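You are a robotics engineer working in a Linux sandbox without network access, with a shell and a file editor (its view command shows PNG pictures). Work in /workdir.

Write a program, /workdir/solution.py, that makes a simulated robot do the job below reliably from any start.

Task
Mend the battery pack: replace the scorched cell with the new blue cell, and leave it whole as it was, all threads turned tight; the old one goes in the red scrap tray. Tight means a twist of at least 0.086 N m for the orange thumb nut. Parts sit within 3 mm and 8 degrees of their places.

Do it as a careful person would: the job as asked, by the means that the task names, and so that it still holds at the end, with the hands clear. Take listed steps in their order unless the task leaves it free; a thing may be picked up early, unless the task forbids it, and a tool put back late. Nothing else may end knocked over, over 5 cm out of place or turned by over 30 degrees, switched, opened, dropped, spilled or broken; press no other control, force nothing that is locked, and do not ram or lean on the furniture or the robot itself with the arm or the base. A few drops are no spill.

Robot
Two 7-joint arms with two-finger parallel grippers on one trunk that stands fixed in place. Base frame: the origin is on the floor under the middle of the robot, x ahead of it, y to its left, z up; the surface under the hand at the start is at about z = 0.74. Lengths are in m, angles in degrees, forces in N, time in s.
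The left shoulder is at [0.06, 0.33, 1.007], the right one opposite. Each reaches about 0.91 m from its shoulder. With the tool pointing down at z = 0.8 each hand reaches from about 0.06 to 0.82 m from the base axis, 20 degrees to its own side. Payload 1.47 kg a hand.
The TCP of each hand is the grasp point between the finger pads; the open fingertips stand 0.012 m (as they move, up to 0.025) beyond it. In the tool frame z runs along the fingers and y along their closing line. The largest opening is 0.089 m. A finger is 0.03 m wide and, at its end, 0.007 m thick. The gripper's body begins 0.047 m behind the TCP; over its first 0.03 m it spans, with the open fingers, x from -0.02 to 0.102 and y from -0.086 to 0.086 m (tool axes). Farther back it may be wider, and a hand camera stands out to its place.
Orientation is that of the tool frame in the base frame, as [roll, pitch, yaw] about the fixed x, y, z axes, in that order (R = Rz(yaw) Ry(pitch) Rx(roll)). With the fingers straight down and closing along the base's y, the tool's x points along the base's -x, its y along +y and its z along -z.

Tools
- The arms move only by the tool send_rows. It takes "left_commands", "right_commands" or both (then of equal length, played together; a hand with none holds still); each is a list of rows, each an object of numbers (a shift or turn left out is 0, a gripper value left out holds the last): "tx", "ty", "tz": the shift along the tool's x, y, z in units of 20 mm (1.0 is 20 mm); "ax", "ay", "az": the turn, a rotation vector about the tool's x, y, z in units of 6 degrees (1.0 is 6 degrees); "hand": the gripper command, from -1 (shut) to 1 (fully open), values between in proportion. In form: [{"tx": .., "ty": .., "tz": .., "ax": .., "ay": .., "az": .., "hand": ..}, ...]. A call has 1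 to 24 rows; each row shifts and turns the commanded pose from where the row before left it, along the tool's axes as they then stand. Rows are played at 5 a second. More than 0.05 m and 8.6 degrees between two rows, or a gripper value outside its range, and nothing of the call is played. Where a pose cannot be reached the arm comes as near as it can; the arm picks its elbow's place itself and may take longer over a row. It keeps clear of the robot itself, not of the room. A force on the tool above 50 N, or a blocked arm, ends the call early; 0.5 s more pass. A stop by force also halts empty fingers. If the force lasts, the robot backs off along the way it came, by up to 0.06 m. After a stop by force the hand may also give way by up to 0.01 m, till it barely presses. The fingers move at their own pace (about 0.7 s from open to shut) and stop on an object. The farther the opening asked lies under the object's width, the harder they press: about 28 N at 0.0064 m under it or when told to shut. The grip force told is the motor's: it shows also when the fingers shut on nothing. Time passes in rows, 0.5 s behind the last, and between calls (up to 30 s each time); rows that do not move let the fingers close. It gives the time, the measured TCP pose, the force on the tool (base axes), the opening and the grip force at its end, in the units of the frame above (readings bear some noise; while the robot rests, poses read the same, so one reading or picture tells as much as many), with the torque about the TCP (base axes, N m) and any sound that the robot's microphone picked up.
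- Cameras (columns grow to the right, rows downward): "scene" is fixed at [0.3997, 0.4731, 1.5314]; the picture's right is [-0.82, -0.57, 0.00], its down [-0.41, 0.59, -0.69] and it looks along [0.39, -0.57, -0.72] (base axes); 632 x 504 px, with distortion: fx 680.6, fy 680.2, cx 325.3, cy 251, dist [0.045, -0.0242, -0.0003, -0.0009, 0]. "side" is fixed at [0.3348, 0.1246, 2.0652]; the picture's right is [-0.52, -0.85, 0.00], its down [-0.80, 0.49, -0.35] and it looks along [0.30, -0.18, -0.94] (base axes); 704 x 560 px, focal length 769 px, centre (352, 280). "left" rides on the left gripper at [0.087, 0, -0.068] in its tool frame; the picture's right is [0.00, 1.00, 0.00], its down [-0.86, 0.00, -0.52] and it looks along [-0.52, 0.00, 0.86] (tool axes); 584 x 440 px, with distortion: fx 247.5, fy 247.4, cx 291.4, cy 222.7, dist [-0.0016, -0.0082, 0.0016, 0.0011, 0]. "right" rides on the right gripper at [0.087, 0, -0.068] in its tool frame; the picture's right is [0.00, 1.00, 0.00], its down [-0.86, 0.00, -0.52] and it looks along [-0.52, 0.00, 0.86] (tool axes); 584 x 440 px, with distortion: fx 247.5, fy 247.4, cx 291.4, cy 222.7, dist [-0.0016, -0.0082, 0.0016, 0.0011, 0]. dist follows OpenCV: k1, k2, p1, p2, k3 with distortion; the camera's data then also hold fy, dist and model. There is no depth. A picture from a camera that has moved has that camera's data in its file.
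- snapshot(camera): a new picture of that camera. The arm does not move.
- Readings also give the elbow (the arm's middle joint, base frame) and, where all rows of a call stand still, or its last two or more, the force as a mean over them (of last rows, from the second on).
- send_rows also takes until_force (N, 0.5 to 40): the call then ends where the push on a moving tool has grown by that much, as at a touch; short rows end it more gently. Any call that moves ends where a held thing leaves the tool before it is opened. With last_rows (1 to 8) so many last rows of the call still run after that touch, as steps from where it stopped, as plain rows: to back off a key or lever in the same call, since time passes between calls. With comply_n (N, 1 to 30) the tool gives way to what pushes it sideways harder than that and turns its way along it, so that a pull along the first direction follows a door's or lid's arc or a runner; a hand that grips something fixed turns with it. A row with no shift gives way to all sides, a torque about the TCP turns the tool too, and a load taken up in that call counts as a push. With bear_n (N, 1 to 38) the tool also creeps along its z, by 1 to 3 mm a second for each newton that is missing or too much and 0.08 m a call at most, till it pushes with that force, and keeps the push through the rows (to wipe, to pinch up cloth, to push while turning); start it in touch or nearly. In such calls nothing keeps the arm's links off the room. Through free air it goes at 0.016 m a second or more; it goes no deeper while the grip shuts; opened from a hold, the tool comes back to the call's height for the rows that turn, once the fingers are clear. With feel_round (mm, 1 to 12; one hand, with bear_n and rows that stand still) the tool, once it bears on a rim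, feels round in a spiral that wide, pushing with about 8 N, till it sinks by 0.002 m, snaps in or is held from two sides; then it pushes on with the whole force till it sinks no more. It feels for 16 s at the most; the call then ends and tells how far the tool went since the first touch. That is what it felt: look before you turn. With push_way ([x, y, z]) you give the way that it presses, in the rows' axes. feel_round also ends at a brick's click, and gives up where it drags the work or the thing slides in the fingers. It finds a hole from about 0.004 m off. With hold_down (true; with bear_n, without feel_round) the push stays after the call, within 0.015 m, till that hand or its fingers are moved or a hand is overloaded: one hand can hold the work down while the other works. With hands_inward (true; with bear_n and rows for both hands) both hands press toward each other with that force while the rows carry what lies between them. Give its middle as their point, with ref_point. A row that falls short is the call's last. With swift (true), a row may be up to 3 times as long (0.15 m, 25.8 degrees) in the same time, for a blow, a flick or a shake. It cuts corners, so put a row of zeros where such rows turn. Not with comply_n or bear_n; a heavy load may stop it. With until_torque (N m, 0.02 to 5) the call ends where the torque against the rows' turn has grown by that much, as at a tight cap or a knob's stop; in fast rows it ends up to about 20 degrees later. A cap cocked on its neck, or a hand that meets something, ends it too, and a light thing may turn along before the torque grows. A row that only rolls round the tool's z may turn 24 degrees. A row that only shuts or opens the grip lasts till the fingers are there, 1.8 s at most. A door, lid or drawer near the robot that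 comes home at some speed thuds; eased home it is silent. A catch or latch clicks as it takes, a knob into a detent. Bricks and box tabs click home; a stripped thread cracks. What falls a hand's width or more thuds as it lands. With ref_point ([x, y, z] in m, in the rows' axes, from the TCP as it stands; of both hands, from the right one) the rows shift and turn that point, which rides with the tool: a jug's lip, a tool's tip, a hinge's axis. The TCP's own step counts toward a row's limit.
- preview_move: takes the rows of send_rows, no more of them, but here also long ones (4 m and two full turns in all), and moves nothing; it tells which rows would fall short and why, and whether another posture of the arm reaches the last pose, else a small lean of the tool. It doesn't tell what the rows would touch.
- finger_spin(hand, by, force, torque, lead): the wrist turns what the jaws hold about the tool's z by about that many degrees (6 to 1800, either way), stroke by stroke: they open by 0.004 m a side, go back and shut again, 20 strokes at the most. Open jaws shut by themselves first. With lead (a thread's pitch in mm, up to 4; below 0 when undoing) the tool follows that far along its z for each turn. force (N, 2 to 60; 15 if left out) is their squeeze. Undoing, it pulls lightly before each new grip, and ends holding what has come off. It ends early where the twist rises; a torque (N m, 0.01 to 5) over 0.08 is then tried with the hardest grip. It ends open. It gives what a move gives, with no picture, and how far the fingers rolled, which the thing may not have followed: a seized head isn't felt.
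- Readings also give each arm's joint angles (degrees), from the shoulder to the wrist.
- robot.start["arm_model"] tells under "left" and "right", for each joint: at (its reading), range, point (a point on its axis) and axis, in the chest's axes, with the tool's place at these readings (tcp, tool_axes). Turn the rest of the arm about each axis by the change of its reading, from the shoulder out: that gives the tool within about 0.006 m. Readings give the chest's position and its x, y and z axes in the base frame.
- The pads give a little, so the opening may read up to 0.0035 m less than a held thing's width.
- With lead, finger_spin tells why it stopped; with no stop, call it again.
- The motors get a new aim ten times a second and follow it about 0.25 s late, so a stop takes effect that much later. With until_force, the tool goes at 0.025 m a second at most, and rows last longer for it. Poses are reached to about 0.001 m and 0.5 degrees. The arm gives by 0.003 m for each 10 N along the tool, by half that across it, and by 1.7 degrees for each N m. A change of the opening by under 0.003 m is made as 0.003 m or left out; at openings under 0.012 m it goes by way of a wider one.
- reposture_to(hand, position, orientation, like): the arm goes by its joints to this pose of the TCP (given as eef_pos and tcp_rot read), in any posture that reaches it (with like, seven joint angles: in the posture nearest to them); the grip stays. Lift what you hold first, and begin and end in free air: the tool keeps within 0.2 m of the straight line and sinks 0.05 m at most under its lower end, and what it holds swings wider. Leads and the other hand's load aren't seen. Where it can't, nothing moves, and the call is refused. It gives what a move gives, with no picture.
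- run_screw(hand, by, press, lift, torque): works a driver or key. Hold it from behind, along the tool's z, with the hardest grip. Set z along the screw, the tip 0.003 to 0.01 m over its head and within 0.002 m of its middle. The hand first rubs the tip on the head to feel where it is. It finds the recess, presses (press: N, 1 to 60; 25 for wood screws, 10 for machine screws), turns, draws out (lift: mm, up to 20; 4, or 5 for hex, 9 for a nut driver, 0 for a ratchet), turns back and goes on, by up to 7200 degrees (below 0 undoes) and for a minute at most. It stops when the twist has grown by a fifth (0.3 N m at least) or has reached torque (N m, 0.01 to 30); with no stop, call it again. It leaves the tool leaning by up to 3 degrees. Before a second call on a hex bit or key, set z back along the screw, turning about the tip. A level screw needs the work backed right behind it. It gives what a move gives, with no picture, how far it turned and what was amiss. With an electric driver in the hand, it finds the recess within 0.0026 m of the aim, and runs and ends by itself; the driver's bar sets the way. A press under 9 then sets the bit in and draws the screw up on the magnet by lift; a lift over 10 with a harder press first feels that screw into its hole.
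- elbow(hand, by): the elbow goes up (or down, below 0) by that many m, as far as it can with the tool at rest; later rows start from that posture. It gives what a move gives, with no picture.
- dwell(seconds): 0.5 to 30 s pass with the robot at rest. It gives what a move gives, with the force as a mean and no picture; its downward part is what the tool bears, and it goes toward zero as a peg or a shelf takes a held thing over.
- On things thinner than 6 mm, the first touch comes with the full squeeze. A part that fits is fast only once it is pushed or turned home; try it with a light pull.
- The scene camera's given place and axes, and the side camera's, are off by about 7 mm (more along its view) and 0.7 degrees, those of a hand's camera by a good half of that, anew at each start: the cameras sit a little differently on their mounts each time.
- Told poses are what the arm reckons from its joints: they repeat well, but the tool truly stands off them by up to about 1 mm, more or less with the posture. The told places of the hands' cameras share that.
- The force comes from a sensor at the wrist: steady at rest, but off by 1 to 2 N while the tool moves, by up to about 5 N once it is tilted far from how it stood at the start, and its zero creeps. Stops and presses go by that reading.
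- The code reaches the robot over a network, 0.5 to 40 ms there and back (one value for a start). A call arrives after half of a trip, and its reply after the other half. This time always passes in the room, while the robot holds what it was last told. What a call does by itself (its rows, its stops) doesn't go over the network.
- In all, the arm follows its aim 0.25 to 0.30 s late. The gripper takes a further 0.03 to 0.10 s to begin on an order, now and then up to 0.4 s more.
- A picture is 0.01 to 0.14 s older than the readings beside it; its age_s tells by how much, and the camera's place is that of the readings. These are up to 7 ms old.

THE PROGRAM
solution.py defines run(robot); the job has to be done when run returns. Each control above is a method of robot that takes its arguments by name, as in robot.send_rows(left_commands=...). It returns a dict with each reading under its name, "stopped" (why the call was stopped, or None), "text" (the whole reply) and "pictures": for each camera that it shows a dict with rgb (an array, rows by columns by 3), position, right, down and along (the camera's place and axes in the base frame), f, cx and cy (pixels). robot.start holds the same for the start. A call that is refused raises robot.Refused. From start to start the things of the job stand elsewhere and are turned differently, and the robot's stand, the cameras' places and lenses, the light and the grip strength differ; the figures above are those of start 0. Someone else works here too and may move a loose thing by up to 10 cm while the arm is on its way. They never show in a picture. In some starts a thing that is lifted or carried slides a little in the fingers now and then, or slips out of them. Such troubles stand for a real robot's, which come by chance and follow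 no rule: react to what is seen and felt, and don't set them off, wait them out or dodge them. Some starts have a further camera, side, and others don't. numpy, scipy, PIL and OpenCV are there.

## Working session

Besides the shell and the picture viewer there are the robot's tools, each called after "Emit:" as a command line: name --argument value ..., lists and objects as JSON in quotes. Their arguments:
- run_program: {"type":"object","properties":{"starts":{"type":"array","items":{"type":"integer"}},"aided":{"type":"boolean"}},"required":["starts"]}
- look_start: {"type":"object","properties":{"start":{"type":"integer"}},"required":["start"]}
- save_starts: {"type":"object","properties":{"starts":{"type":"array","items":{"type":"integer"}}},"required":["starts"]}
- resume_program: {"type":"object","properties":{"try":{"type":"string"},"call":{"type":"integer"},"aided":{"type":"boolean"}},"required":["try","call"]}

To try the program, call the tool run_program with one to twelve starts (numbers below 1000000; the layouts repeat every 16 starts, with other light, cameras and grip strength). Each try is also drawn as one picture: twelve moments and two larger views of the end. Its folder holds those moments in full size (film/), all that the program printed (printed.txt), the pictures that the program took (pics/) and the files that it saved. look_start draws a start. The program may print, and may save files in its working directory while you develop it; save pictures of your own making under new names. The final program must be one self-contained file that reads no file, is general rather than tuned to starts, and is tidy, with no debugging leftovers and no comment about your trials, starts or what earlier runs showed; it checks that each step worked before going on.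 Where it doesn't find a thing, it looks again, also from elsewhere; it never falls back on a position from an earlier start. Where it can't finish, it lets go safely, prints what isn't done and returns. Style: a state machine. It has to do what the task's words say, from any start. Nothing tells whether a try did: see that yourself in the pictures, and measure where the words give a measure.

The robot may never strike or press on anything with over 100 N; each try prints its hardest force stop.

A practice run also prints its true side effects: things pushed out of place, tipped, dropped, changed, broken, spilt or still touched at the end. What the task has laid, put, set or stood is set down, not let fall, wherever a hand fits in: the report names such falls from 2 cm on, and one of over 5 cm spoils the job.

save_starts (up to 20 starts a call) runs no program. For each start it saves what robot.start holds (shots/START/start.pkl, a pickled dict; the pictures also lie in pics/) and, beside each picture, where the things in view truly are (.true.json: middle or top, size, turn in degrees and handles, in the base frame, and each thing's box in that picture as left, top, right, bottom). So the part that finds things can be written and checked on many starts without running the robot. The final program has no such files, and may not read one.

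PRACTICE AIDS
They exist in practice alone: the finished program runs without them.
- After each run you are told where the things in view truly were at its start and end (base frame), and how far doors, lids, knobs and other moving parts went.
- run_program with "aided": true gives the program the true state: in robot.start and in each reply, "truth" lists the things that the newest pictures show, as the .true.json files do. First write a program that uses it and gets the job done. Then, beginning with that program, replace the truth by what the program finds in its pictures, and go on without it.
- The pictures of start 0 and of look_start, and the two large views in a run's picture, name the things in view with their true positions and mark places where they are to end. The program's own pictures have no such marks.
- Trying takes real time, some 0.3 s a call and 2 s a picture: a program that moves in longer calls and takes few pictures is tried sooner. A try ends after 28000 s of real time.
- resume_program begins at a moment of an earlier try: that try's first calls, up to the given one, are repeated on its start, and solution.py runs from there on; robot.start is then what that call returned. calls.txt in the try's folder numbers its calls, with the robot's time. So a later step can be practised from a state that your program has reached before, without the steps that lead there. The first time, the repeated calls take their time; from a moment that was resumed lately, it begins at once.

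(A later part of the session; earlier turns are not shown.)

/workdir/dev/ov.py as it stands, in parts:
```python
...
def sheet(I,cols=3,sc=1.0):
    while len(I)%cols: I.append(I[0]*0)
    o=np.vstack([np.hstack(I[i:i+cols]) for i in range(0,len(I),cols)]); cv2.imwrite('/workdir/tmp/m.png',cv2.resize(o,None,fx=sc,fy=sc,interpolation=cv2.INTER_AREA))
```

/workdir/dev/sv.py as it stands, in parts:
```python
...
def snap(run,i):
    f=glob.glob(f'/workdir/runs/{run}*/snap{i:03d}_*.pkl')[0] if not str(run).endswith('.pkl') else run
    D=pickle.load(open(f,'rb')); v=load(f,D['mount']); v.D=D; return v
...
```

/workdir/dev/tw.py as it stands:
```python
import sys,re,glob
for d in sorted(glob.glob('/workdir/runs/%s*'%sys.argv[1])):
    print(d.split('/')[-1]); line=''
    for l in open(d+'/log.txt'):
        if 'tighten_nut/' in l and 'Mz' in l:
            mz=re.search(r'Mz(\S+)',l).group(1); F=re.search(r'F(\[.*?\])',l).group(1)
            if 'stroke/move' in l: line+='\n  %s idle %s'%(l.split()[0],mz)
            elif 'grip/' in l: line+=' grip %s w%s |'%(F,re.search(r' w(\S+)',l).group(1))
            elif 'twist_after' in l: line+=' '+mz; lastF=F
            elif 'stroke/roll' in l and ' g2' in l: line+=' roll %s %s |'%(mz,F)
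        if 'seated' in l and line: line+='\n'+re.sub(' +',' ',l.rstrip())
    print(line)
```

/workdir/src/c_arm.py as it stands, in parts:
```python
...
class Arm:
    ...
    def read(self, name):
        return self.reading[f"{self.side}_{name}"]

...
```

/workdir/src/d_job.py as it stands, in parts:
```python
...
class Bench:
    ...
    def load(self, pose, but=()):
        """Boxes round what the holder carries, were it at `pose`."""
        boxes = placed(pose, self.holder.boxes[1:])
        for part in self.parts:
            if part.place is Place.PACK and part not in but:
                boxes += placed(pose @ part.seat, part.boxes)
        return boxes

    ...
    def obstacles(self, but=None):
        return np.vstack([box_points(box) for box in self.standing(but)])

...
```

```bash
cd /workdir; cat src/e_fsm.py; cat dev/hook.py; cat dev/sv.py
```

```text
# --------------------------------------------------------------------------- state machine

class State(Enum):
    SURVEY = "finding the pack"
    CALIBRATE = "calibrating the hand cameras"
    UNDO_NUT = "taking the thumb nuts off"
    LIFT_COVER = "lifting the cover off"
    LIFT_BOARD = "lifting the contact board off"
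    INSPECT_CELLS = "finding the scorched cell"
    SCRAP_CELL = "putting the scorched cell in the scrap tray"
    FIT_CELL = "fitting the new cell"
    FIT_BOARD = "refitting the contact board"
    FIT_COVER = "refitting the cover"
    FIT_NUT = "putting the thumb nuts back on"
    TIGHTEN_NUT = "tightening the thumb nuts"
    CHECK = "checking the mended pack"
    DONE = "done"


class Job:
    """Each state has a method of its name that does the step and returns the next state."""

    TRIES_PER_STATE = 6
    STROKE = 240.0
    STROKES_PER_THREAD = THREAD_LENGTH / THREAD_PITCH * 360.0 / STROKE
    SNUG, TIGHT, AMPLY_TIGHT = 0.04, 0.092, 0.11    # N m; 0.086 is asked for

    def __init__(self, robot):
        self.robot = robot
        self.bench = Bench(robot)
        self.handler = Handler(self.bench)
        self.views = {}
        self.tight = []

    def run(self):
        state, setbacks = State.SURVEY, dict.fromkeys(State, 0)
        while state is not State.DONE:
            try:
                self.empty_hands()
                state = getattr(self, state.name.lower())()
            except (Setback, self.robot.Refused) as setback:
                print(f"Setback while {state.value}: {setback}.")
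                setbacks[state] += 1
                if setbacks[state] >= self.TRIES_PER_STATE:
                    self.give_up(state)
                    return
        print("The pack is mended and the scorched cell is in the scrap tray.")

    def empty_hands(self):
        for arm in self.bench.arms:
            if arm.held is not None:
                self.handler.park(arm)
        for part in self.bench.parts:
            if part.place is Place.LOST:
                self.find_lost(part)

    def find_lost(self, part):
        bench = self.bench
        arm = min(bench.arms, key=lambda arm: apart(arm.pose, part.pose))
        if apart(part.pose, bench.holder.pose) < 0.12 and bench.seated_at(self.handler.view_pack(arm), part) is not None:
            part.place = Place.PACK
            return
        bench.search(part)
        part.place = Place.TABLE

    def give_up(self, state):
        for arm in self.bench.arms:
            try:
                if arm.held is not None:
                    self.handler.park(arm)
                arm.stand_by()
            except (Setback, self.robot.Refused) as setback:
                print(f"While letting go: {setback}.")
        states = list(State)
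        print("Not done: " + "; ".join(step.value for step in states[states.index(state):-1]) + ".")

    def survey(self):
        bench = self.bench
        for arm in bench.arms:
            self.views[arm] = []
            for pose in bench.stations(arm)[:2]:
                bench.use(arm).travel(pose)
                self.views[arm].append(arm.look())
        if not any(bench.spot(view, bench.holder) for arm in bench.arms[::-1] for view in self.views[arm]):
            bench.search(bench.holder)
        return State.CALIBRATE

    def calibrate(self):
        bench = self.bench
        for arm in bench.arms[::-1]:
            if not arm.calibrated:
                self.views[arm] += bench.calibrate(arm)
        views = []
        for arm in bench.arms:
            for view in self.views[arm]:
                view.mount = arm.mount
                views.append(view)
                bench.bare |= bench.mat_evidence(view) > 0.5
        bench.bare = cv2.morphologyEx(bench.bare.astype(np.uint8), cv2.MORPH_CLOSE, np.ones((3, 3), np.uint8)) > 0
        for thing in (bench.new_cell, bench.scrap):
            if not any(bench.spot(view, thing) for view in views):
                bench.search(thing)
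        return State.UNDO_NUT

    def regrip(self, arm, nut, way):
        """Turn the open hand back to the start of a stroke and grip a nut on its axis; `way` is 1
        to do it up and -1 to undo it. Returns the twist that the sensor reads with no load."""
        ends = np.array([-150.0, -150.0 + self.STROKE]) * arm.sign
        position = self.bench.pose_of(nut)[:3, 3] + (0.0, 0.0, nut.grip_height + 0.7 * THREAD_LENGTH)
        tool = hand_pose(position, way * max(way * ends))
        arm.fingers(nut.opening)
        back = arm.heading(arm.pose) - arm.heading(tool)
        if abs(back) > 8.0:
            arm.roll(back)
        arm.move(tool)
        idle = arm.twist_after(0.0)
        self.handler.grip(arm, nut)
        return idle

    def stroke(self, arm, nut, way):
        self.regrip(arm, nut, way)
        arm.roll(way * self.STROKE, feed=way * self.STROKE / 360.0 * THREAD_PITCH)

    def careful_stroke(self, arm, nut):
        """Do a nut up in small steps, and stop before the twist turns the whole pack or the pads
        slip far. Returns the twist that the nut has taken three times."""
        idle, twists, turned = self.regrip(arm, nut, 1), [0.0] * 3, 0.0
        while turned < self.STROKE - 10.0:
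            step = 3.0 if max(twists[-4:]) > self.SNUG else 10.0
            twists.append(arm.twist_after(step) - idle)
            turned += step
            firm = sorted(twists)[-3]
            if firm >= self.AMPLY_TIGHT or np.sum(np.array(twists) > 0.07) >= 14:
                break
        return firm

    def leave_nut(self, arm, nut):
        """Lift the hand off a nut; returns how far over its seat the nut is seen to stand."""
        arm.fingers(nut.opening)
        arm.move(arm.drawn_in(raised(arm.pose, 0.03)), step=0.012)
        return self.handler.rise_over_seat(arm, nut)

    def undo_nut(self):
        bench, handler = self.bench, self.handler
        mounted = [nut for nut in bench.nuts if nut.place is Place.PACK]
        if not mounted:
            return State.LIFT_COVER
        nut = mounted[0]
        arm = handler.reach_for(nut)
        for strokes in range(1, 20):
            self.stroke(arm, nut, -1)
            if strokes > self.STROKES_PER_THREAD + 0.5:
                handler.hold(arm, nut)
                arm.grasp = inverse(hand_pose((0.0, 0.0, nut.grip_height - 0.001), 0.0))
                if not arm.feel(raised(arm.pose, 0.016), force=3.5, step=0.002):
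                    handler.park(arm)
                    return State.UNDO_NUT
                arm.held, nut.place = None, Place.PACK
        self.leave_nut(arm, nut)
        raise Setback("the thumb nut doesn't come off")

    def lift_off(self, part):
        if part.place is Place.PACK:
            self.handler.park(self.handler.take(part))

    def lift_cover(self):
        self.lift_off(self.bench.cover)
        return State.LIFT_BOARD

    def lift_board(self):
        self.lift_off(self.bench.board)
        return State.INSPECT_CELLS

    def cell_tops(self):
        """The brightness of each socket's cell top, seen from over the open pack."""
        bench = self.bench
        arm = min(bench.arms, key=lambda arm: arm.stretch(hand_pose(bench.holder.pose[:3, 3], 0.0)))
        bench.use(arm).travel(arm.drawn_in(hand_pose((*bench.holder.pose[:2, 3], 0.92), -155.0 * arm.sign)))
        arm.fingers(MAX_OPENING)
        view = arm.look()
        if not bench.spot(view, bench.holder):
            bench.search(bench.holder)
            raise Setback("the pack has moved")
        caps = [transform(bench.holder.pose @ frame((x, 0.0, PLATE_TOP)), rod(0.011, 0.064, 0.064))
                for x in SOCKETS_X]
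        if not view.sees(np.vstack(caps)).all():
            raise Setback("the cells aren't all in view")
        return np.array([np.median(view.values(view.image[..., 1], cap)) for cap in caps])

    def inspect_cells(self):
        bench = self.bench
        tops = self.cell_tops()
        darkest, next_darkest = np.sort(tops)[:2]
        if darkest > 0.65 * next_darkest:
            raise Setback("no cell stands out as scorched")
        bench.old_cell.seat = bench.new_cell.seat = frame((SOCKETS_X[tops.argmin()], 0.0, PLATE_TOP))
        bench.old_cell.place = Place.PACK
        return State.SCRAP_CELL

    def scrap_pose(self, arm, grasp):
        """The tool pose that stands the held cell in the scrap tray, as near its middle as it reaches."""
        tray = self.bench.scrap.pose
        choices = []
        for x in (0.0, -0.03, 0.03):
            for y in (0.0, -0.018, 0.018):
                position = transform(tray, (x, y, TRAY_FLOOR))
                for heading in np.arange(-150.0, 135.0, 15.0) * arm.sign:
                    tool = frame(position) @ turn("z", heading) @ inverse(grasp)
                    choices.append((max(arm.stretch(tool), 0.60) + 0.5 * np.hypot(x, y)
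                                    + 1e-5 * arm.sign * heading, tool))
        return min(choices, key=lambda choice: choice[0])[1]

    def scrap_cell(self):
        bench, handler, cell = self.bench, self.handler, self.bench.old_cell

        def onward(arm, grasp):
            return arm.stretch(self.scrap_pose(arm, grasp @ turn("z", yaw_of(inverse(grasp)))))

        arm = handler.take(cell, onward)
        if onward(arm, arm.grasp) > MAX_STRETCH + 0.012:
            handler.park(arm, bench.arms)
            arm = handler.take(cell, onward)
        for _ in range(4):
            if handler.close_in(arm, bench.scrap, lambda: raised(self.scrap_pose(arm, arm.grasp), 0.06)):
                handler.set_down(arm, self.scrap_pose(arm, arm.grasp) @ arm.grasp, Place.SCRAP)
                return State.FIT_CELL
        raise Setback("the scrap tray can't be made out")

    def fit_cell(self):
        self.handler.let_go(self.handler.install(self.bench.new_cell, mouth=0.0135), Place.PACK)
        tops = self.cell_tops()
        if tops.min() < 0.65 * np.median(tops):
            raise Setback("the new cell doesn't show in its socket")
        return State.FIT_BOARD

    def refit(self, part, mouth):
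        handler = self.handler
        if part.place is not Place.PACK:
            arm = handler.install(part, mouth)
            handler.let_go(arm, Place.PACK)
            if handler.rise_over_seat(arm, part) > 0.002:
                handler.take(part)
                raise Setback(f"the {part.name} isn't down on its seat")

    def fit_board(self):
        self.refit(self.bench.board, mouth=0.030)
        return State.FIT_COVER

    def fit_cover(self):
        self.refit(self.bench.cover, mouth=0.019)
        return State.FIT_NUT

    def fit_nut(self):
        loose = [nut for nut in self.bench.nuts[::-1] if nut.place is not Place.PACK]
        if not loose:
            return State.TIGHTEN_NUT
        nut = loose[0]
        arm = self.handler.install(nut, mouth=0.010, lift=THREAD_LENGTH)
        arm.held, nut.place = None, Place.PACK
        for _ in range(int(self.STROKES_PER_THREAD) - 1):
            self.stroke(arm, nut, 1)
        if self.leave_nut(arm, nut) > 0.7 * THREAD_LENGTH:
            raise Setback("the thumb nut hasn't run down its thread")
        return State.FIT_NUT

    def tighten_nut(self):
        loose = [nut for nut in self.bench.nuts if nut not in self.tight]
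        if not loose:
            return State.CHECK
        nut = loose[0]
        arm = self.handler.reach_for(nut)
        for _ in range(8):
            twist = self.careful_stroke(arm, nut)
            if twist >= self.TIGHT:
                break
        if self.leave_nut(arm, nut) > 0.003 or twist < self.TIGHT:
            raise Setback("the thumb nut doesn't come tight")
        self.tight.append(nut)
        return State.TIGHTEN_NUT

    def check(self):
        for arm in self.bench.arms:
            arm.stand_by()
        return State.DONE


def run(robot):
    Job(robot).run()


# ===== development hook (not part of the final program) =====
import pickle as _pickle, sys as _sys, time as _time, traceback as _tb
np.set_printoptions(precision=2, suppress=True, linewidth=200)
_TL = []; _LOG = None; _TRUTH = []; _N = [0, 0]; _CTX = []
def _log(*a):
    print(*a, file=_LOG); _LOG.flush()
def _stack():
    f = _sys._getframe(2); out = []
    while f:
        n = f.f_code.co_name
        if not n.startswith(('_', '<')) and n not in ('run', 'play', 'call'): out.append(n)
        if n == 'run': break
        f = f.f_back
    return '/'.join(out[::-1])
class _Proxy:
    def __init__(s, robot): s._r = robot; s.start = robot.start; s.Refused = robot.Refused; s._last = robot.start
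    def __getattr__(s, name):
        def call(**k):
            r = getattr(s._r, name)(**k); _N[0] += 1
            if 'truth' in r and r['truth']: _TRUTH[:] = r['truth']
            if name == 'snapshot':
                if SAVE:
                    side = k['camera']; arm = [a for a in _JOB.bench.arms if a.side == side][0]
                    d = dict(r); d['tag'] = _stack(); d['state'] = {a: b for a, b in s._last.items() if a not in ('pictures', 'truth')}
                    d['mount'] = arm.mount; d['grasp'] = arm.grasp if arm.held else None; d['held'] = arm.held.name if arm.held else None
                    d['things'] = [(t.name, t.place.name, t.pose, t.seat) for t in [_JOB.bench.holder, _JOB.bench.scrap] + _JOB.bench.parts]
                    _pickle.dump(d, open('snap%03d_%s.pkl' % (_N[1], d['tag'].split('/')[0]), 'wb'))
                _TL.append((_N[0], s._last['time'], [(t['name'], t['centre'], t['yaw'], t['tilt']) for t in r.get('truth', []) if 'foot_top_z' in t and 'shirt' not in t['name'] and 'leaflet' not in t['name']])); _pickle.dump(_TL, open('truth.pkl', 'wb'))
                _log('#%d SNAP %d %s' % (_N[0], _N[1], _stack())); _N[1] += 1
                for arm in _JOB.bench.arms:
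                    if arm.held is not None and _TRUTH: _log('   HELD', arm.held.name, _true(arm.held, arm.pose @ arm.grasp, arm.pose))
            elif 'left_eef_pos' in r:
                s._last = r; h = 'left' if 'left_commands' in k or k.get('hand') == 'left' else 'right'
                o = {a: b for a, b in k.items() if 'commands' not in a}
                err = ''
                if _CTX: err = 'err %s' % ((np.array(r[h + '_eef_pos']) - _CTX.pop()[:3, 3]) * 1e3); _CTX.clear()
                ex = ' '.join(l[:70] for l in r['text'].split('\n') if not l.startswith(('left', 'right', 'chest', 'time')) or 'sound' in l)
                _log('#%d t%.0f %s %s n%d %s %s %s F%s Mz%s w%s g%s %s %s %s' % (_N[0], r['time'], h[0], _stack(), len(k.get(h + '_commands', [])), r[h + '_eef_pos'], r[h + '_tcp_rot'], err, r[h + '_contact_force'], r[h + '_moment'][2], r[h + '_gripper_width'], r[h + '_grip_force'], o or '', ex, 'q=' + ','.join('%d' % q for q in r[h + '_joint angles'])) + ' ey=%.2f' % r[h + '_elbow'][1])
            return r
        return call
def _true(thing, pose, tool=None):
    key = {'new cell': 'blue cell'}.get(thing.name, thing.name)
    c = [t for t in _TRUTH if key in t['name'] and 'foot_top_z' in t]
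    if not c: return ''
    mid = transform(pose, (0, 0, thing.height / 2 if thing.name != 'cell holder' else 0.0555))
    t = min(c, key=lambda t: np.linalg.norm(np.array(t['centre']) - mid))
    if tool is not None: return 'true-believed (tool axes) %s tilt %s yaw %.1f' % ((t['centre'] - mid) @ tool[:3, :3] * 1e3, t['tilt'], 0 if thing.round else (yaw_of(pose) - t['yaw'] + 90) % 180 - 90)
    return 'TRUE-ERR %s yaw %.1f tilt %s' % ((mid - t['centre']) * 1e3, 0 if thing.round else (yaw_of(pose) - t['yaw'] + 90) % 180 - 90, t['tilt'])
def _wrap(cls, name, after=None, before=None):
    f = getattr(cls, name)
    def _w(*a, **k):
        b = before(*a, **k) if before else None
        r = f(*a, **k)
        if after: after(r, b, *a, **k)
        return r
    setattr(cls, name, _w)
_wrap(Arm, 'rows_to', before=lambda s, goal, step: _CTX.append(goal))
_wrap(Bench, 'fit_standing', after=lambda r, b, s, views, thing, *a, **k: _log('   fit', thing.name, len(views), 'sup %.2f vis %.2f' % (r.support, r.visible), np.round(r.pose[:3, 3] * 1e3, 1), 'yaw %.1f' % yaw_of(r.pose), _true(thing, r.pose)))
_wrap(Bench, 'check_grasp', before=lambda s, arm, view: arm.grasp.copy(), after=lambda r, b, s, arm, view: _log('   grasp', arm.held.name, 'change', (arm.grasp - b)[:3, 3] * 1e3, Rotation.from_matrix(arm.grasp[:3, :3] @ b[:3, :3].T).as_rotvec(degrees=True), 'now', arm.grasp[:3, 3] * 1e3, _true(arm.held, view.tool @ arm.grasp)))
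_wrap(Bench, 'seated_at', after=lambda r, b, s, views, part: _log('   seated', part.name, None if r is None else ((r - s.holder.pose @ part.seat)[:3, 3] * 1e3, _true(part, r))))
_fit0 = fit
def fit(*a, **k):
    r = _fit0(*a, **k)
    if 'pivot' in k or k.get('calibrate') or 'seated_at' in _stack():
        d = inverse(a[0][0].tool) @ r.pose; d0 = inverse(a[0][0].tool) @ a[2]
        _log('      f sup %.2f vis %.2f' % (r.support, r.visible), (d - d0)[:3, 3] * 1e3, Rotation.from_matrix(d[:3, :3] @ d0[:3, :3].T).as_rotvec(degrees=True), 'mount %s' % (r.mount[:3, 3] * 1e3) if k.get('calibrate') else '')
    return r
_si = Setback.__init__
def _init(s, *a): _si(s, *a); _log('!!!! SETBACK', *a)
Setback.__init__ = _init
SAVE = True
def run(robot):
    global _LOG, _JOB
    _LOG = open('log.txt', 'w')
    _JOB = Job(_Proxy(robot))
    try: _JOB.run()
    except Exception:
        _log(_tb.format_exc()); print(_tb.format_exc()[-900:])
    print('calls', _N)
# helpers for snaps saved by the hook
exec(open('/workdir/dev/tv.py').read().split("if __name__")[0]); exec(open('/workdir/dev/ov.py').read())
MAKE={'thumb nut':lambda:make_nut(0),'cover':make_cover,'contact board':make_board,'new cell':make_new_cell,'scorched cell':make_old_cell,'scrap tray':make_scrap_tray,'cell holder':make_holder}
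def snap(run,i):
    f=glob.glob(f'/workdir/runs/{run}*/snap{i:03d}_*.pkl')[0] if not str(run).endswith('.pkl') else run
    D=pickle.load(open(f,'rb')); v=load(f,D['mount']); v.D=D; return v
def tp(v,name,near=None):
    key={'new cell':'blue cell'}.get(name,name)
    c=[t for t in v.truth if key in t['name'] and 'foot_top_z' in t]
    if not c: return None
    near=v.tool[:3,3] if near is None else near
    t=min(c,key=lambda t:np.linalg.norm(np.array(t['centre'])-near))
    return frame((*t['centre'][:2],t['foot_top_z'][0]))@turn('z',t['yaw'])
```

```bash
cd /workdir; ls runs/026_start17 | head -80 | tr '\n' ' '; cat dev/tv.py | head -40; cat dev/ov.py; python dev/tw.py 026 | head -40; cat runs/026_start16/printed.txt | head -20
```

```text
calls.txt film film.png log.txt pics printed.txt snap000_survey.pkl snap001_survey.pkl snap002_survey.pkl snap003_survey.pkl snap004_calibrate.pkl snap005_calibrate.pkl snap006_calibrate.pkl snap007_calibrate.pkl snap008_calibrate.pkl snap009_calibrate.pkl snap010_calibrate.pkl snap011_calibrate.pkl snap012_calibrate.pkl snap013_calibrate.pkl snap014_calibrate.pkl snap015_calibrate.pkl snap016_calibrate.pkl snap017_calibrate.pkl snap018_undo_nut.pkl snap019_undo_nut.pkl snap020_undo_nut.pkl snap021_undo_nut.pkl snap022_undo_nut.pkl snap023_undo_nut.pkl snap024_undo_nut.pkl snap025_undo_nut.pkl snap026_lift_cover.pkl snap027_lift_cover.pkl snap028_lift_cover.pkl snap029_lift_cover.pkl snap030_lift_cover.pkl snap031_lift_board.pkl snap032_lift_board.pkl snap033_lift_board.pkl snap034_lift_board.pkl snap035_lift_board.pkl snap036_inspect_cells.pkl snap037_scrap_cell.pkl snap038_scrap_cell.pkl snap039_scrap_cell.pkl snap040_scrap_cell.pkl snap041_scrap_cell.pkl snap042_fit_cell.pkl snap043_fit_cell.pkl snap044_fit_cell.pkl snap045_fit_cell.pkl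 snap046_fit_cell.pkl snap047_fit_board.pkl snap048_fit_board.pkl snap049_fit_board.pkl snap050_fit_board.pkl snap051_fit_board.pkl snap052_fit_board.pkl snap053_fit_cover.pkl snap054_fit_cover.pkl snap055_fit_cover.pkl snap056_fit_cover.pkl snap057_fit_cover.pkl snap058_fit_cover.pkl snap059_fit_nut.pkl snap060_fit_nut.pkl snap061_fit_nut.pkl snap062_fit_nut.pkl snap063_fit_nut.pkl snap064_fit_nut.pkl snap065_fit_nut.pkl snap066_fit_nut.pkl snap067_fit_nut.pkl snap068_fit_nut.pkl snap069_fit_nut.pkl snap070_fit_nut.pkl snap071_tighten_nut.pkl snap072_tighten_nut.pkl snap073_tighten_nut.pkl import sys,pickle,glob,time
exec(open('/workdir/src/a_geometry.py').read()+open('/workdir/src/b_vision.py').read())
np.set_printoptions(precision=2, suppress=True, linewidth=170)
def nominal(p,tool):
    U,_,V=np.linalg.svd(np.array([p['right'],p['down'],p['along']]).T); return inverse(tool)@frame(p['position'],U@V)
NOM=frame((0.087,0,-0.068),np.array([[0,1,0],[-0.856,0,-0.517],[-0.517,0,0.856]]).T/1.0)
def load(f,mount=None,camaxes=False):
    D=pickle.load(open(f,'rb')); h,p=list(D['pictures'].items())[0]; S=D['state']
    tool=frame(S[h+'_eef_pos'],Rotation.from_euler('xyz',S[h+'_tcp_rot'],degrees=True).as_matrix())
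    if camaxes: tool[:3,:3]=(tool@nominal(p,tool))[:3,:3]@NOM[:3,:3].T
    v=View(p,tool,S[h+'_gripper_width'],NOM if mount is None else mount); v.truth=D.get('truth',[]); v.h=h; v.tag=D['tag']; v.S=S; v.raw=p['rgb']
    return v
def true_pose(v,name,k=0):
    t=[t for t in v.truth if name in t['name'] and 'centre' in t]
    if len(t)<=k: return None
    t=t[k]; return frame((*t['centre'][:2],t['foot_top_z'][0]))@turn('z',t['yaw'])
H=make_holder(); N=[make_nut(x) for x in (-STUD_X,STUD_X)]; C=make_cover()
PACK=H.pieces+[Piece(transform(n.seat,NUT_HEAD),'orange') for n in N]
def pack_block(T,view=None): return placed(T,[block(0.156,0.039,0.016,0.096)])
def calib(start,h,camaxes=False,sel=None):
    V=[load(f,camaxes=camaxes) for f in sorted(glob.glob(f'/workdir/runs/014_start{start}/snap*_{h}*.pkl')) if 'cal' in f or 'mid' in f or 'survey' in f]
    T0=true_pose(V[1],'holder')
    if sel: V=[V[i] for i in sel]
    F=fit(V,PACK,T0,ON_TABLE,pack_block,reach=14,calibrate=True)
    for v in V: v.mount=F.mount
    F=fit(V,PACK,F.pose,ON_TABLE,pack_block,reach=4,calibrate=True)
    for v in V: v.mount=F.mount
    return V,F,T0
if __name__=='__main__':
  for ca in (False,True):
    E=[]
    for s in (0,4,5,8,10,12):
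        for h in 'lr':
            t=time.time(); V,F,T0=calib(s,h,ca); t=time.time()-t
            S=[fit([v],H.pieces,F.pose,ON_TABLE,pack_block,reach=4) for v in V[1:]]
            e=np.array([np.r_[(f.pose-F.pose)[:2,3]*1e3,yaw_of(f.pose)-yaw_of(F.pose)] for f in S]); E.append(e)
            print(s,h,(F.mount-NOM)[:3,3]*1e3,(F.pose-T0)[:2,3]*1e3,'%.2f sup %.2f vis %.2f t %.1f'%(yaw_of(F.pose)-yaw_of(T0),F.support,F.visible,t),'single max',abs(e).max(0),np.array([f.support for f in S]),np.array([f.visible for f in S]))
    print('rms',np.sqrt((np.vstack(E)**2).mean(0)))
def overlay(v,pieces,T,blk=(),S=6,size=100,reach=2.0,mask=None):
    c=v.project(transform(T,np.vstack([p.points for p in pieces]))); c0=(c.min(0)+c.max(0))/2
    size=max(size,int((c.max(0)-c.min(0)).max()+20)); S=600/size
    M=np.array([[S,0,300-S*c0[0]],[0,S,300-S*c0[1]]])
    im=cv2.warpAffine(v.image[:,:,::-1].clip(0,255).astype(np.uint8),M,(600,600),flags=cv2.INTER_CUBIC)
    if mask:
        m=cv2.warpAffine(v.masks[mask].astype(np.uint8)*255,M,(600,600),flags=cv2.INTER_LINEAR)>127
        cv2.drawContours(im,cv2.findContours(m.astype(np.uint8),cv2.RETR_LIST,cv2.CHAIN_APPROX_NONE)[0],-1,(255,0,255),1)
    for p in pieces:
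        X,n=outline(v,v.camera,transform(T,p.points)); uv=v.project(X); seen=v.sees(X,blk); o=edge_offsets(v,uv,n,p.colour,reach)
        for a,nn,s,oo in zip(uv,n,seen,o):
            q=tuple(np.round(M@np.r_[a,1]).astype(int))
            if not s: cv2.circle(im,q,1,(128,128,128),-1)
            elif np.isnan(oo): cv2.circle(im,q,2,(0,0,255),-1)
            else: cv2.circle(im,q,2,(0,255,0),-1); cv2.line(im,q,tuple(np.round(M@np.r_[a+nn*oo*2,1]).astype(int)),(0,255,255),1)
    return im
def sheet(I,cols=3,sc=1.0):
    while len(I)%cols: I.append(I[0]*0)
    o=np.vstack([np.hstack(I[i:i+cols]) for i in range(0,len(I),cols)]); cv2.imwrite('/workdir/tmp/m.png',cv2.resize(o,None,fx=sc,fy=sc,interpolation=cv2.INTER_AREA))
026_start16

026_start17
 grip [-0.2, 0.0, -0.2] w0.0336 | grip [0.2, -0.2, 0.0] w0.0336 | grip [0.3, 0.2, 0.2] w0.0336 | grip [0.0, 0.1, 0.0] w0.0336 | grip [0.2, -0.2, -0.1] w0.0172 | 0.0 -0.01 0.0 -0.01 0.0 -0.01 -0.01 -0.01 -0.02 -0.01 -0.01 -0.01 -0.01 -0.02 0.0 -0.01 0.01 0.02 0.02 0.02 0.0 0.0 0.02 grip [0.0, -0.1, 0.1] w0.0336 | grip [-0.4, 0.2, 0.3] w0.0336 | grip [0.0, 0.0, -0.1] w0.0336 | grip [0.1, 0.3, -0.3] w0.0336 | grip [-1.1, -0.6, -0.1] w0.0172 | 0.0 -0.02 0.03 0.07 0.06 0.11 0.14 0.16 0.07 0.08 0.06 0.05 0.08 0.11 0.06 0.06 0.1 0.11 0.09 0.07 0.06 0.07 0.1 0.12
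 seated thumb nut (array([ 0.19, 0.33, -0.13]), 'TRUE-ERR [ 0.7 0.34 -0.13] yaw 0.0 tilt 0') grip [-0.3, 0.0, 0.0] w0.0336 | grip [0.0, 0.5, -0.4] w0.0336 | grip [-0.2, 0.3, 0.0] w0.0336 | grip [-0.1, 0.0, 0.0] w0.0336 | grip [0.7, 1.0, -0.2] w0.0172 | -0.01 0.0 -0.01 -0.01 -0.02 -0.01 -0.01 -0.02 0.0 -0.01 -0.01 -0.01 0.0 -0.01 -0.01 -0.01 -0.02 -0.01 0.02 -0.01 -0.01 -0.01 0.01 grip [0.6, -0.1, 0.1] w0.0336 | grip [-0.2, 0.5, 0.1] w0.0336 | grip [-0.1, 0.3, -0.2] w0.0336 | grip [-0.3, 0.1, -0.3] w0.0336 | grip [-1.0, -0.3, 2.2] w0.0176 | 0.04 0.02 0.05 0.05 0.07 0.06 0.1 0.1 0.12 0.06 0.13 0.13
 seated thumb nut (array([ 0.52, 0.27, -0.25]), 'TRUE-ERR [ 0.03 -0.37 -0.24] yaw 0.0 tilt 0')
026_start18

026_start20

026_start21
 grip [0.3, 0.0, -0.2] w0.0336 | grip [0.2, 0.0, -0.2] w0.0336 | grip [0.2, 0.0, -0.5] w0.0336 | grip [0.3, 0.1, -0.6] w0.0336 | grip [-1.4, -0.2, 0.2] w0.0176 | 0.0 0.01 0.01 0.0 0.01 0.01 0.03 0.0 0.0 0.0 0.02 0.01 0.05 0.04 0.03 0.01 0.04 0.0 0.04 0.0 0.01 0.01 0.01 grip [0.4, 0.1, 0.1] w0.0336 | grip [-0.3, -0.4, -0.3] w0.0336 | grip [0.0, 0.0, -0.3] w0.0336 | grip [0.1, -0.1, -0.2] w0.0336 | grip [-0.1, 0.4, -0.1] w0.0176 | 0.02 0.07 0.08 0.02 0.08 0.08 0.09 0.11 0.1 0.14 0.16 0.14
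 seated thumb nut (array([ 0.2 , 0.07, -0.77]), 'TRUE-ERR [-0.73 -1.25 -0.79] yaw 0.0 tilt 0') grip [0.2, -1.3, -1.0] w0.0336 | grip [0.0, -1.3, -0.7] w0.0336 | grip [0.3, -1.2, -0.9] w0.0336 | grip [0.3, -1.3, -0.9] w0.0336 | grip [0.2, -1.1, -0.8] w0.0176 | -0.03 -0.01 -0.03 -0.01 0.0 -0.01 -0.03 -0.02 -0.02 0.0 -0.02 -0.02 -0.02 0.01 -0.01 -0.01 0.01 -0.02 0.0 0.0 -0.02 -0.01 -0.02 grip [0.0, -1.3, -0.8] w0.0336 | grip [0.3, -1.7, -1.1] w0.0336 | grip [0.1, -1.5, -1.1] w0.0336 | grip [0.3, -1.5, -0.8] w0.0336 | grip [1.1, -0.9, -1.0] w0.0172 | 0.02 0.02 0.04 0.07 0.06 0.07 0.05 0.08 0.09 0.03 0.12 0.08 0.07 0.06 0.02 0.08 0.08 0.05 0.07 0.12 0.14
 seated thumb nut (array([-0.09, -0.19, -0.72]), 'TRUE-ERR [-0.25 -0.58 -0.71] yaw 0.0 tilt 0')
026_start22
 grip [0.3, 0.3, -0.3] w0.0336 | grip [0.0, 0.1, -0.3] w0.0336 | grip [0.2, 0.0, -0.4] w0.0336 | grip [0.3, 0.2, -0.3] w0.0336 | grip [0.9, -0.1, -0.4] w0.0171 | -0.02 -0.02 -0.02 0.0 -0.01 -0.02 -0.01 -0.01 0.01 0.02 0.0 0.01 0.0 -0.01 -0.01 0.0 -0.01 0.0 0.01 0.02 0.0 -0.02 0.0 grip [0.2, -0.3, -0.3] w0.0336 | grip [0.2, -0.4, -0.1] w0.0336 | grip [0.3, 0.1, -0.3] w0.0336 | grip [0.2, 0.1, -0.3] w0.0336 | grip [0.7, 0.2, -0.3] w0.0175 | 0.02 0.02 0.06 0.08 0.13 0.07 0.07 0.06 0.1 0.1 0.09 0.1 0.1 0.08 0.07 0.07 0.07 0.1 0.09 0.11 0.15
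 seated thumb nut (array([ 0.39, -0.24, -0.37]), 'TRUE-ERR [ 0.48 -0.39 -0.37] yaw 0.0 tilt 0') grip [0.7, -0.1, 0.4] w0.0336 | grip [1.1, -0.2, 0.1] w0.0336 | grip [0.9, 0.1, 0.2] w0.0336 | grip [0.8, 0.0, 0.1] w0.0336 | grip [0.2, 0.1, 0.5] w0.0175 | -0.01 -0.02 -0.02 -0.01 -0.01 0.01 0.01 -0.01 -0.02 -0.01 0.0 -0.01 0.0 -0.02 0.0 -0.02 0.01 0.01 -0.01 0.0 0.01 -0.01 -0.01 grip [0.7, -0.2, -0.3] w0.0336 | grip [0.2, 0.0, 0.1] w0.0336 | grip [1.1, -0.3, 0.1] w0.0336 | grip [1.1, -0.1, 0.1] w0.0336 | grip [0.0, -1.3, 0.7] w0.0171 | -0.01 0.02 0.04 0.07 0.08 0.13 0.09 0.1 0.13 0.1 0.13
 seated thumb nut (array([ 0.31, -0.1 , -0.37]), 'TRUE-ERR [ 0.18 -0.25 -0.37] yaw 0.0 tilt 0')
026_start23
 grip [-0.3, -1.0, -0.5] w0.0336 | grip [0.0, -1.2, 0.2] w0.0336 | grip [-0.3, -0.7, -0.6] w0.0336 | grip [-0.3, -0.8, -0.7] w0.0336 | grip [1.2, -1.3, -0.5] w0.0176 | -0.02 0.01 0.01 -0.02 0.0 0.0 0.01 0.01 0.02 -0.02 0.0 0.0 0.01 -0.01 -0.02 -0.02 0.01 -0.02 -0.01 -0.02 -0.01 -0.01 -0.01 grip [-0.3, -1.1, -0.6] w0.0336 | grip [-0.5, -1.2, -0.9] w0.0336 | grip [-0.1, -1.1, -0.4] w0.0336 | grip [0.0, -1.0, -0.5] w0.0336 | grip [-1.6, -0.9, -0.5] w0.0173 | -0.01 0.01 0.04 0.08 0.06 0.09 0.05 0.08 0.13 0.07 0.08 0.08 -0.02 0.09 0.11 0.11
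 seated thumb nut (array([-0.15, 0.32, 0.2 ]), 'TRUE-ERR [ 0.93 -0.46 0.2 ] yaw 0.0 tilt 0') grip [0.0, 0.1, 0.1] w0.0336 | grip [0.3, 0.5, 0.2] w0.0336 | grip [0.2, 0.2, 0.1] w0.0336 | grip [0.3, 0.2, 0.0] w0.0336 | grip [-0.9, -0.6, 0.7] w0.0176 | 0.02 0.03 0.04 0.0 0.02 0.01 0.02 0.02 0.01 0.03 0.03 0.02 0.01 0.02 0.01 0.02 0.01 0.03 0.04 0.03 0.03 0.0 0.01 grip [0.3, 0.1, 0.3] w0.0336 | grip [0.1, -0.1, -0.3] w0.0336 | grip [0.2, 0.2, 0.1] w0.0336 | grip [0.2, 0.1, 0.2] w0.0336 | grip [0.8, -1.2, 0.5] w0.0176 | 0.03 0.04 0.08 0.07 0.1 0.13 0.11 0.09 0.08 0.05 0.08 0.08 0.14 0.08 0.15
 seated thumb nut (array([ 0.36, -0.35, -0.93]), 'TRUE-ERR [ 0.19 -1.7 -0.92] yaw 0.0 tilt 0')
026_start24

Setback while lifting the cover off: the cover slipped out of the fingers.
Setback while lifting the contact board off: the fingers missed the contact board.
Setback while lifting the contact board off: the fingers missed the contact board.
Setback while lifting the contact board off: the fingers missed the contact board.
Setback while lifting the contact board off: the fingers missed the contact board.
Setback while lifting the contact board off: the fingers missed the contact board.
Setback while lifting the contact board off: the fingers missed the contact board.
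Not done: lifting the contact board off; finding the scorched cell; putting the scorched cell in the scrap tray; fitting the new cell; refitting the contact board; refitting the cover; putting the thumb nuts back on; tightening the thumb nuts; checking the mended pack.
calls [298, 46]
```

```bash
cd /workdir; cat > tmp/a.py <<'E'
exec(open('/workdir/dev/sv.py').read())
I=[]
for r,i in (('026_start17',37),('026_start17',44),('026_start17',47),('026_start17',0),('026_start17',2),('026_start16',30)):
    v=snap(r,i); I.append(v.image[:,:,::-1].clip(0,255).astype(np.uint8))
sheet(I,3,1.0)
E
python tmp/a.py
```

```text
(no output)
```

View /workdir/tmp/m.png

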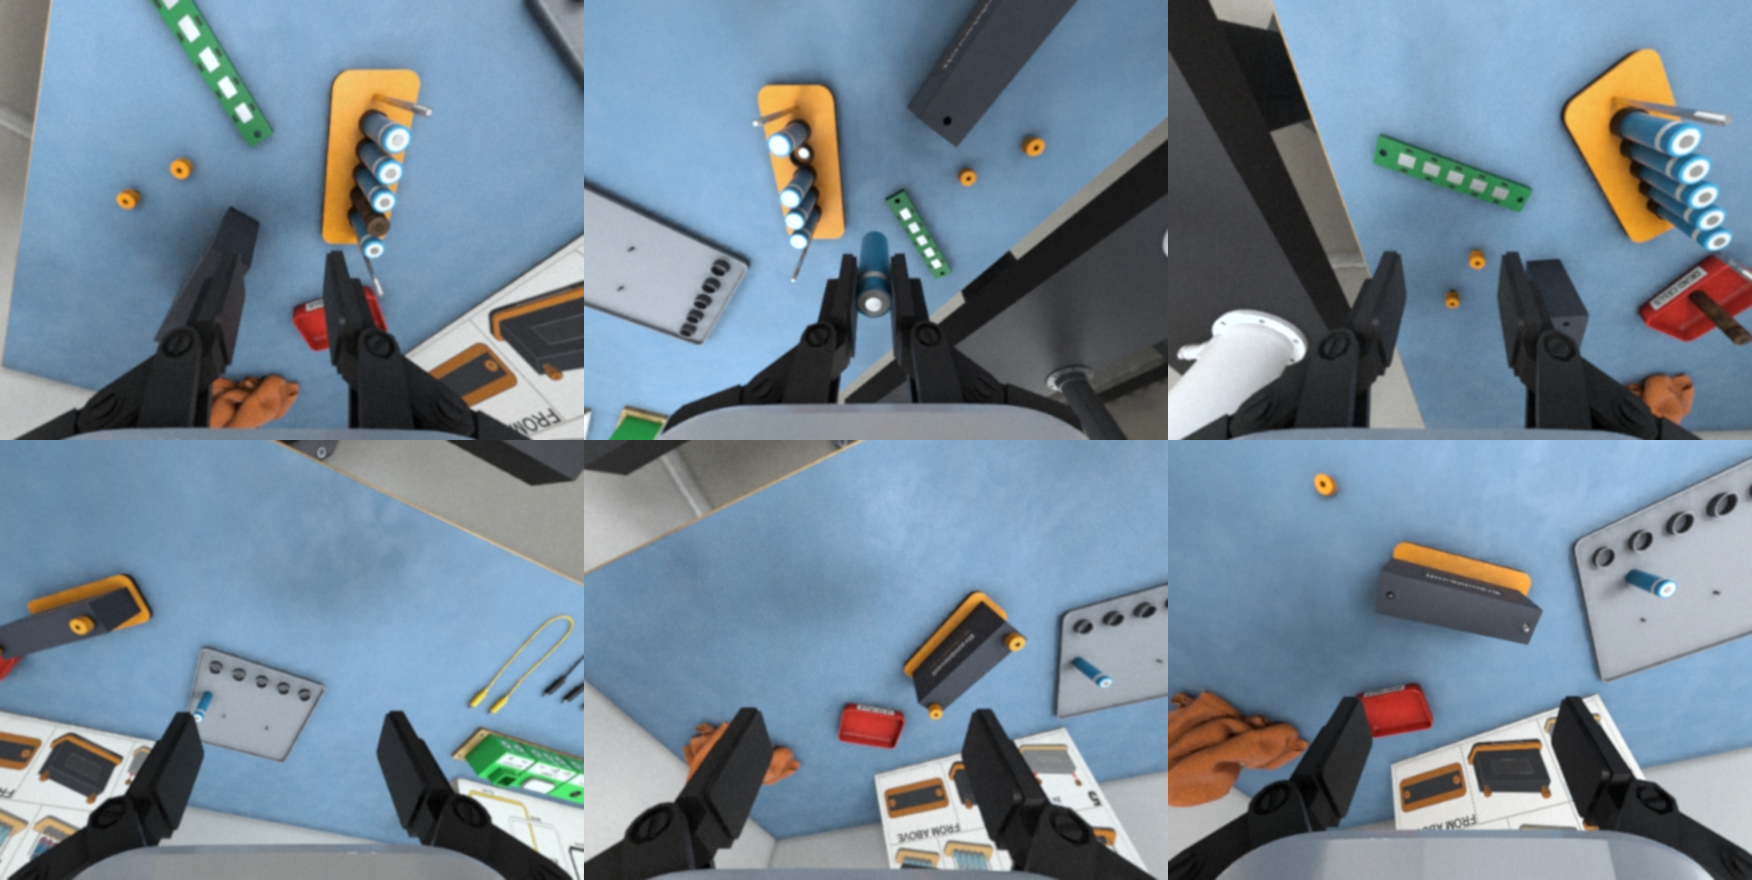

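```bash
cd /workdir; cp -r src tmp/src_before_recovery; python - <<'E'
import json,glob
for s in (0,3,5,9,13):
    f=glob.glob(f'shots/{s}/pics/*scene.true.json')[0]; d=json.load(open(f)); d=d if isinstance(d,list) else d.get('things',d)
    print(s,[(t['name'][:14],t.get('centre'),t.get('size'),t.get('yaw')) for t in d if any(k in t['name'] for k in ('leaflet','holder','parts'))])
E
cat > src/a_geometry.py <<'E'
"""Mend a battery pack: swap its scorched cell for the new one and close the pack again.

A state machine undoes the two thumb nuts, parks nuts, cover and contact board on the table,
stands the scorched cell in the scrap tray, fits the new cell and builds the pack up again.
Every part is found with the hand cameras, by fitting its known outline to colour edges, and
is looked at again just before it is gripped and just before it is set in place. A part that
slips away or falls over is searched for, picked up as it lies and stood up again.

Lengths are in metres, angles in degrees; poses are 4 x 4 matrices in the base frame.
"""
from collections import Counter, namedtuple
from dataclasses import dataclass
from enum import Enum, auto
from itertools import product

import cv2
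import numpy as np
from scipy.ndimage import uniform_filter
from scipy.spatial import ConvexHull
from scipy.spatial.transform import Rotation

# ------------------------------------------------------------------------------ dimensions

TABLE = 0.74
TRAY_FLOOR = 0.004          # both trays' floors, above the table
CARRY_LEVEL = 0.874         # whatever travels stays above this height, clear of the nuts
SEARCH_HEIGHT = 1.0         # of the TCP, clear of a part however it has landed
WORK_AREA = ((0.24, 0.94), (-0.56, 0.56))

# The pack, from the middle of its foot; x runs along the row of cells.
PLATE_TOP = 0.016
STUD_X = 0.067
STUD_TOP = 0.111
SOCKETS_X = (-0.046, -0.023, 0.0, 0.023, 0.046)
THREAD_LENGTH = 0.005
THREAD_PITCH = 0.0008

MAX_OPENING = 0.0889
PAD_MIDDLE = 0.013          # beyond the TCP, of the part of the pads that grips
MAX_STRETCH = 0.636         # shoulder to wrist, with the elbow still a little bent

# -------------------------------------------------------------------------------- geometry

UP = np.array([0.0, 0.0, 1.0])
RANDOM = np.random.default_rng(0)

Box = namedtuple("Box", "pose low high colour", defaults=(None,))
Piece = namedtuple("Piece", "points colour coloured_up_to", defaults=(np.inf,))


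def frame(position=(0.0, 0.0, 0.0), axes=np.eye(3)):
    pose = np.eye(4)
    pose[:3, :3], pose[:3, 3] = axes, position
    return pose


def turn(axis, angle):
    return frame(axes=Rotation.from_euler(axis, angle, degrees=True).as_matrix())


def raised(pose, height):
    return frame((0.0, 0.0, height)) @ pose


def at_height(pose, height):
    return raised(pose, height - pose[2, 3])


def nudged(pose, twist, pivot=None):
    """The pose shifted and turned (radians) in a pivot's frame, or else about its own origin."""
    pivot = frame(pose[:3, 3]) if pivot is None else pivot
    change = frame(twist[:3], Rotation.from_rotvec(twist[3:]).as_matrix())
    return pivot @ change @ inverse(pivot) @ pose


def transform(pose, points):
    return np.asarray(points) @ pose[:3, :3].T + pose[:3, 3]


def inverse(pose):
    return np.linalg.inv(pose)


def apart(a, b):
    """Level distance between two poses."""
    return float(np.linalg.norm(a[:2, 3] - b[:2, 3]))


def angle_between(a, b):
    return float(np.degrees(Rotation.from_matrix(a[:3, :3].T @ b[:3, :3]).magnitude()))


def yaw_of(pose):
    return float(np.degrees(np.arctan2(pose[1, 0], pose[0, 0])))


def tilt_of(pose):
    return float(np.degrees(np.arccos(np.clip(pose[2, 2], -1.0, 1.0))))


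def hand_pose(position, heading, pitch=0.0, roll=0.0):
    """Fingers down, the camera's side towards `heading` and lifted by `pitch`."""
    return frame(position) @ turn("z", heading) @ turn("x", 180.0 + roll) @ turn("y", pitch)


def prism(length, width, bottom, top, corner=0.0):
    """Corner points of an upright prism with rounded corners."""
    angles = np.radians(np.arange(3.75, 360.0, 7.5) if corner else [45.0, 135.0, 225.0, 315.0])
    cos, sin = np.cos(angles), np.sin(angles)
    ring = np.c_[np.sign(cos) * (length / 2 - corner) + corner * cos,
                 np.sign(sin) * (width / 2 - corner) + corner * sin]
    return np.vstack([np.c_[ring, np.full(len(ring), z)] for z in sorted({bottom, top})])


def rod(diameter, bottom, top):
    return prism(diameter, diameter, bottom, top, diameter / 2)


def lattice(xs, ys, zs):
    return np.stack(np.meshgrid(xs, ys, zs, indexing="ij"), axis=-1).reshape(-1, 3)


def block(length, width, bottom, top, x=0.0, colour=None):
    return Box(np.eye(4), np.array([x - length / 2, -width / 2, bottom]),
               np.array([x + length / 2, width / 2, top]), colour)


def placed(pose, boxes):
    return [box._replace(pose=pose @ box.pose) for box in boxes]


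def corners(boxes, margin=0.0):
    return np.vstack([transform(box.pose, lattice(*zip(box.low - margin, box.high + margin)))
                      for box in boxes])


def box_points(box, spacing=(0.006, 0.006, 0.012)):
    """Points spread through a box."""
    return transform(box.pose, lattice(*(np.linspace(low, high, int((high - low) / step) + 2)
                                         for low, high, step in zip(box.low, box.high, spacing))))


def box_distance(box, points):
    local = transform(inverse(box.pose), points)
    return np.linalg.norm(np.maximum(np.maximum(box.low - local, local - box.high), 0.0), axis=1)


def fingertip(opening):
    """How far the fingertips stand beyond the TCP; they swing on links."""
    return float(np.sqrt(0.055 ** 2 - (opening / 2 - 0.009) ** 2) - 0.030)


def hand_boxes(opening, front=0.11):
    """The fingers, their links and the palm, in the tool frame; the camera is at the front."""
    inner, tip = opening / 2, fingertip(opening)
    half = [((-0.015, inner, -0.05), (0.015, inner + 0.007, tip)),
            ((-0.015, inner, -0.05), (0.015, inner + 0.015, tip - 0.013)),
            ((-0.021, inner, -0.07), (0.021, inner + 0.032, tip - 0.038)),
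            ((-0.021, 0.010, -0.07), (0.021, 0.086, -0.036))]
    palm = Box(np.eye(4), np.array([-0.045, -0.09, -0.25]), np.array([front, 0.09, -0.047]))
    return [Box(turn("z", side), np.array(low), np.array(high))
            for side in (0.0, 180.0) for low, high in half] + [palm]


def clearance(tool, opening, obstacles):
    """The least distance from the hand to a set of points."""
    near = obstacles[np.linalg.norm(obstacles - tool[:3, 3], axis=1) < 0.25]
    return min(box_distance(box, near).min(initial=0.1) for box in placed(tool, hand_boxes(opening)))


# ---------------------------------------------------------------------------------- things

class Place(Enum):
    PACK = auto()       # on its seat in the pack
    TABLE = auto()      # upright on the table or in the parts tray
    SCRAP = auto()
    HAND = auto()
    ASKEW = auto()      # found, but toppled, perched on something or hemmed in
    LOST = auto()


@dataclass(eq=False)
class Thing:
    """A thing's shape, from the middle of its foot, and what is known of where it is."""

    name: str
    length: float
    width: float
    height: float
    pieces: list                # convex pieces whose outlines show while it stands
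    solids: list = None         # convex solids that make it up; the fingers grip the first
    marks: np.ndarray = None    # light spots on its skin that tell its top from its foot
    grip_height: float = None   # of the TCP above the foot
    opening: float = None       # of the fingers on the way to it
    play: tuple = (0.0, 0.0)    # how far it may shift along and pitch (radians) in the fingers
    seat: np.ndarray = None     # its pose in the holder's frame
    place: Place = Place.TABLE
    pose: np.ndarray = None

    def __post_init__(self):
        self.colour = self.pieces[0].colour
        self.round = self.length == self.width
        self.boxes = [block(self.length, self.width, 0.0, self.height, colour=self.colour)]
        self.solids = self.solids or [corners(self.boxes)]
        self.points = np.vstack(self.solids)
        self.middle = self.solids[0].mean(axis=0)


def make_holder():
    holder = Thing("cell holder", 0.172, 0.072, PLATE_TOP,
                   [Piece(prism(0.172, 0.072, 0.013, PLATE_TOP, 0.0145), "orange")])
    holder.boxes += [block(0.021, 0.021, PLATE_TOP, 0.081, x, "blue") for x in SOCKETS_X]
    holder.boxes += [block(0.005, 0.005, PLATE_TOP, STUD_TOP, x) for x in (-STUD_X, STUD_X)]
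    return holder


def make_nut(x):
    head, collar = rod(0.0179, 0.0083, 0.0194), rod(0.0085, 0.0, 0.0083)
    return Thing("thumb nut", 0.0179, 0.0179, 0.020,
                 [Piece(np.vstack([head, rod(0.0085, 0.0005, 0.0005)]), "orange")], solids=[head, collar],
                 grip_height=0.030, opening=0.034, seat=frame((x, 0.0, 0.096)), place=Place.PACK)


def make_cover():
    lettering = lattice(np.linspace(-0.036, 0.036, 37), (-0.0195, 0.0195), np.linspace(0.048, 0.057, 6))
    return Thing("cover", 0.156, 0.039, 0.080,
                 [Piece(prism(0.156, 0.039, 0.080, 0.080), "dark"), Piece(prism(0.156, 0.039, 0.0, 0.080), None)],
                 marks=lettering, grip_height=0.074, opening=0.062, play=(0.002, 0.08),
                 seat=frame((0.0, 0.0, PLATE_TOP)), place=Place.PACK)


def make_board():
    return Thing("contact board", 0.148, 0.026, 0.010, [Piece(prism(0.148, 0.026, 0.009, 0.010), "green")],
                 marks=lattice(SOCKETS_X, (-0.002, 0.002), [0.010]), grip_height=0.027, opening=0.046,
                 play=(0.002, 0.08), seat=frame((0.0, 0.0, 0.081)), place=Place.PACK)


def make_cell(name, pieces):
    white_ring = np.vstack([rod(0.0184, z, z) for z in np.linspace(0.052, 0.059, 5)])
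    return Thing(name, 0.0184, 0.0184, 0.065, pieces, solids=[rod(0.0184, 0.0, 0.064)], marks=white_ring,
                 grip_height=0.064, opening=0.040, play=(0.0, 0.03))


def make_new_cell():
    return make_cell("new cell", [Piece(rod(0.0182, 0.0005, 0.0635), "blue", 0.046),
                                  Piece(rod(0.0146, 0.064, 0.064), "grey")])


def make_old_cell():
    return make_cell("scorched cell", [Piece(rod(0.0182, 0.0005, 0.0635), "brown")])


def make_scrap_tray():
    shell = np.vstack([prism(0.112, 0.082, 0.001, 0.001, 0.010), prism(0.119, 0.089, 0.02, 0.0235, 0.011)])
    tray = Thing("scrap tray", 0.120, 0.090, 0.024, [Piece(shell, "red")])
    tray.boxes = [Box(turn("z", side), np.array(low), np.array([0.060, 0.045, 0.024]), "red")
                  for side in (0.0, 180.0) for low in ((0.057, -0.045, 0.0), (-0.060, 0.042, 0.0))]
    return tray
E
```

```text
0 [('cell holder', [0.644, -0.048, 0.795], [0.172, 0.072, 0.111], -123.0), ('pack parts tra', [0.746, 0.219, 0.748], [0.23, 0.23, 0.016], -85.0)]
3 [('cell holder', [0.617, -0.107, 0.795], [0.172, 0.072, 0.111], -85.0), ('pack parts tra', [0.602, 0.152, 0.748], [0.23, 0.23, 0.016], -94.0)]
5 [('cell holder', [0.655, 0.03, 0.795], [0.172, 0.072, 0.111], -76.0)]
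9 [('cell holder', [0.581, -0.067, 0.795], [0.172, 0.072, 0.111], -100.0), ('pack parts tra', [0.654, 0.16, 0.748], [0.23, 0.23, 0.016], -90.0)]
13 [('cell holder', [0.543, 0.06, 0.795], [0.172, 0.072, 0.111], -116.0), ('battery pack l', [0.828, -0.046, 0.873], [0.42, 0.193, 0.265], -91.0)]
```

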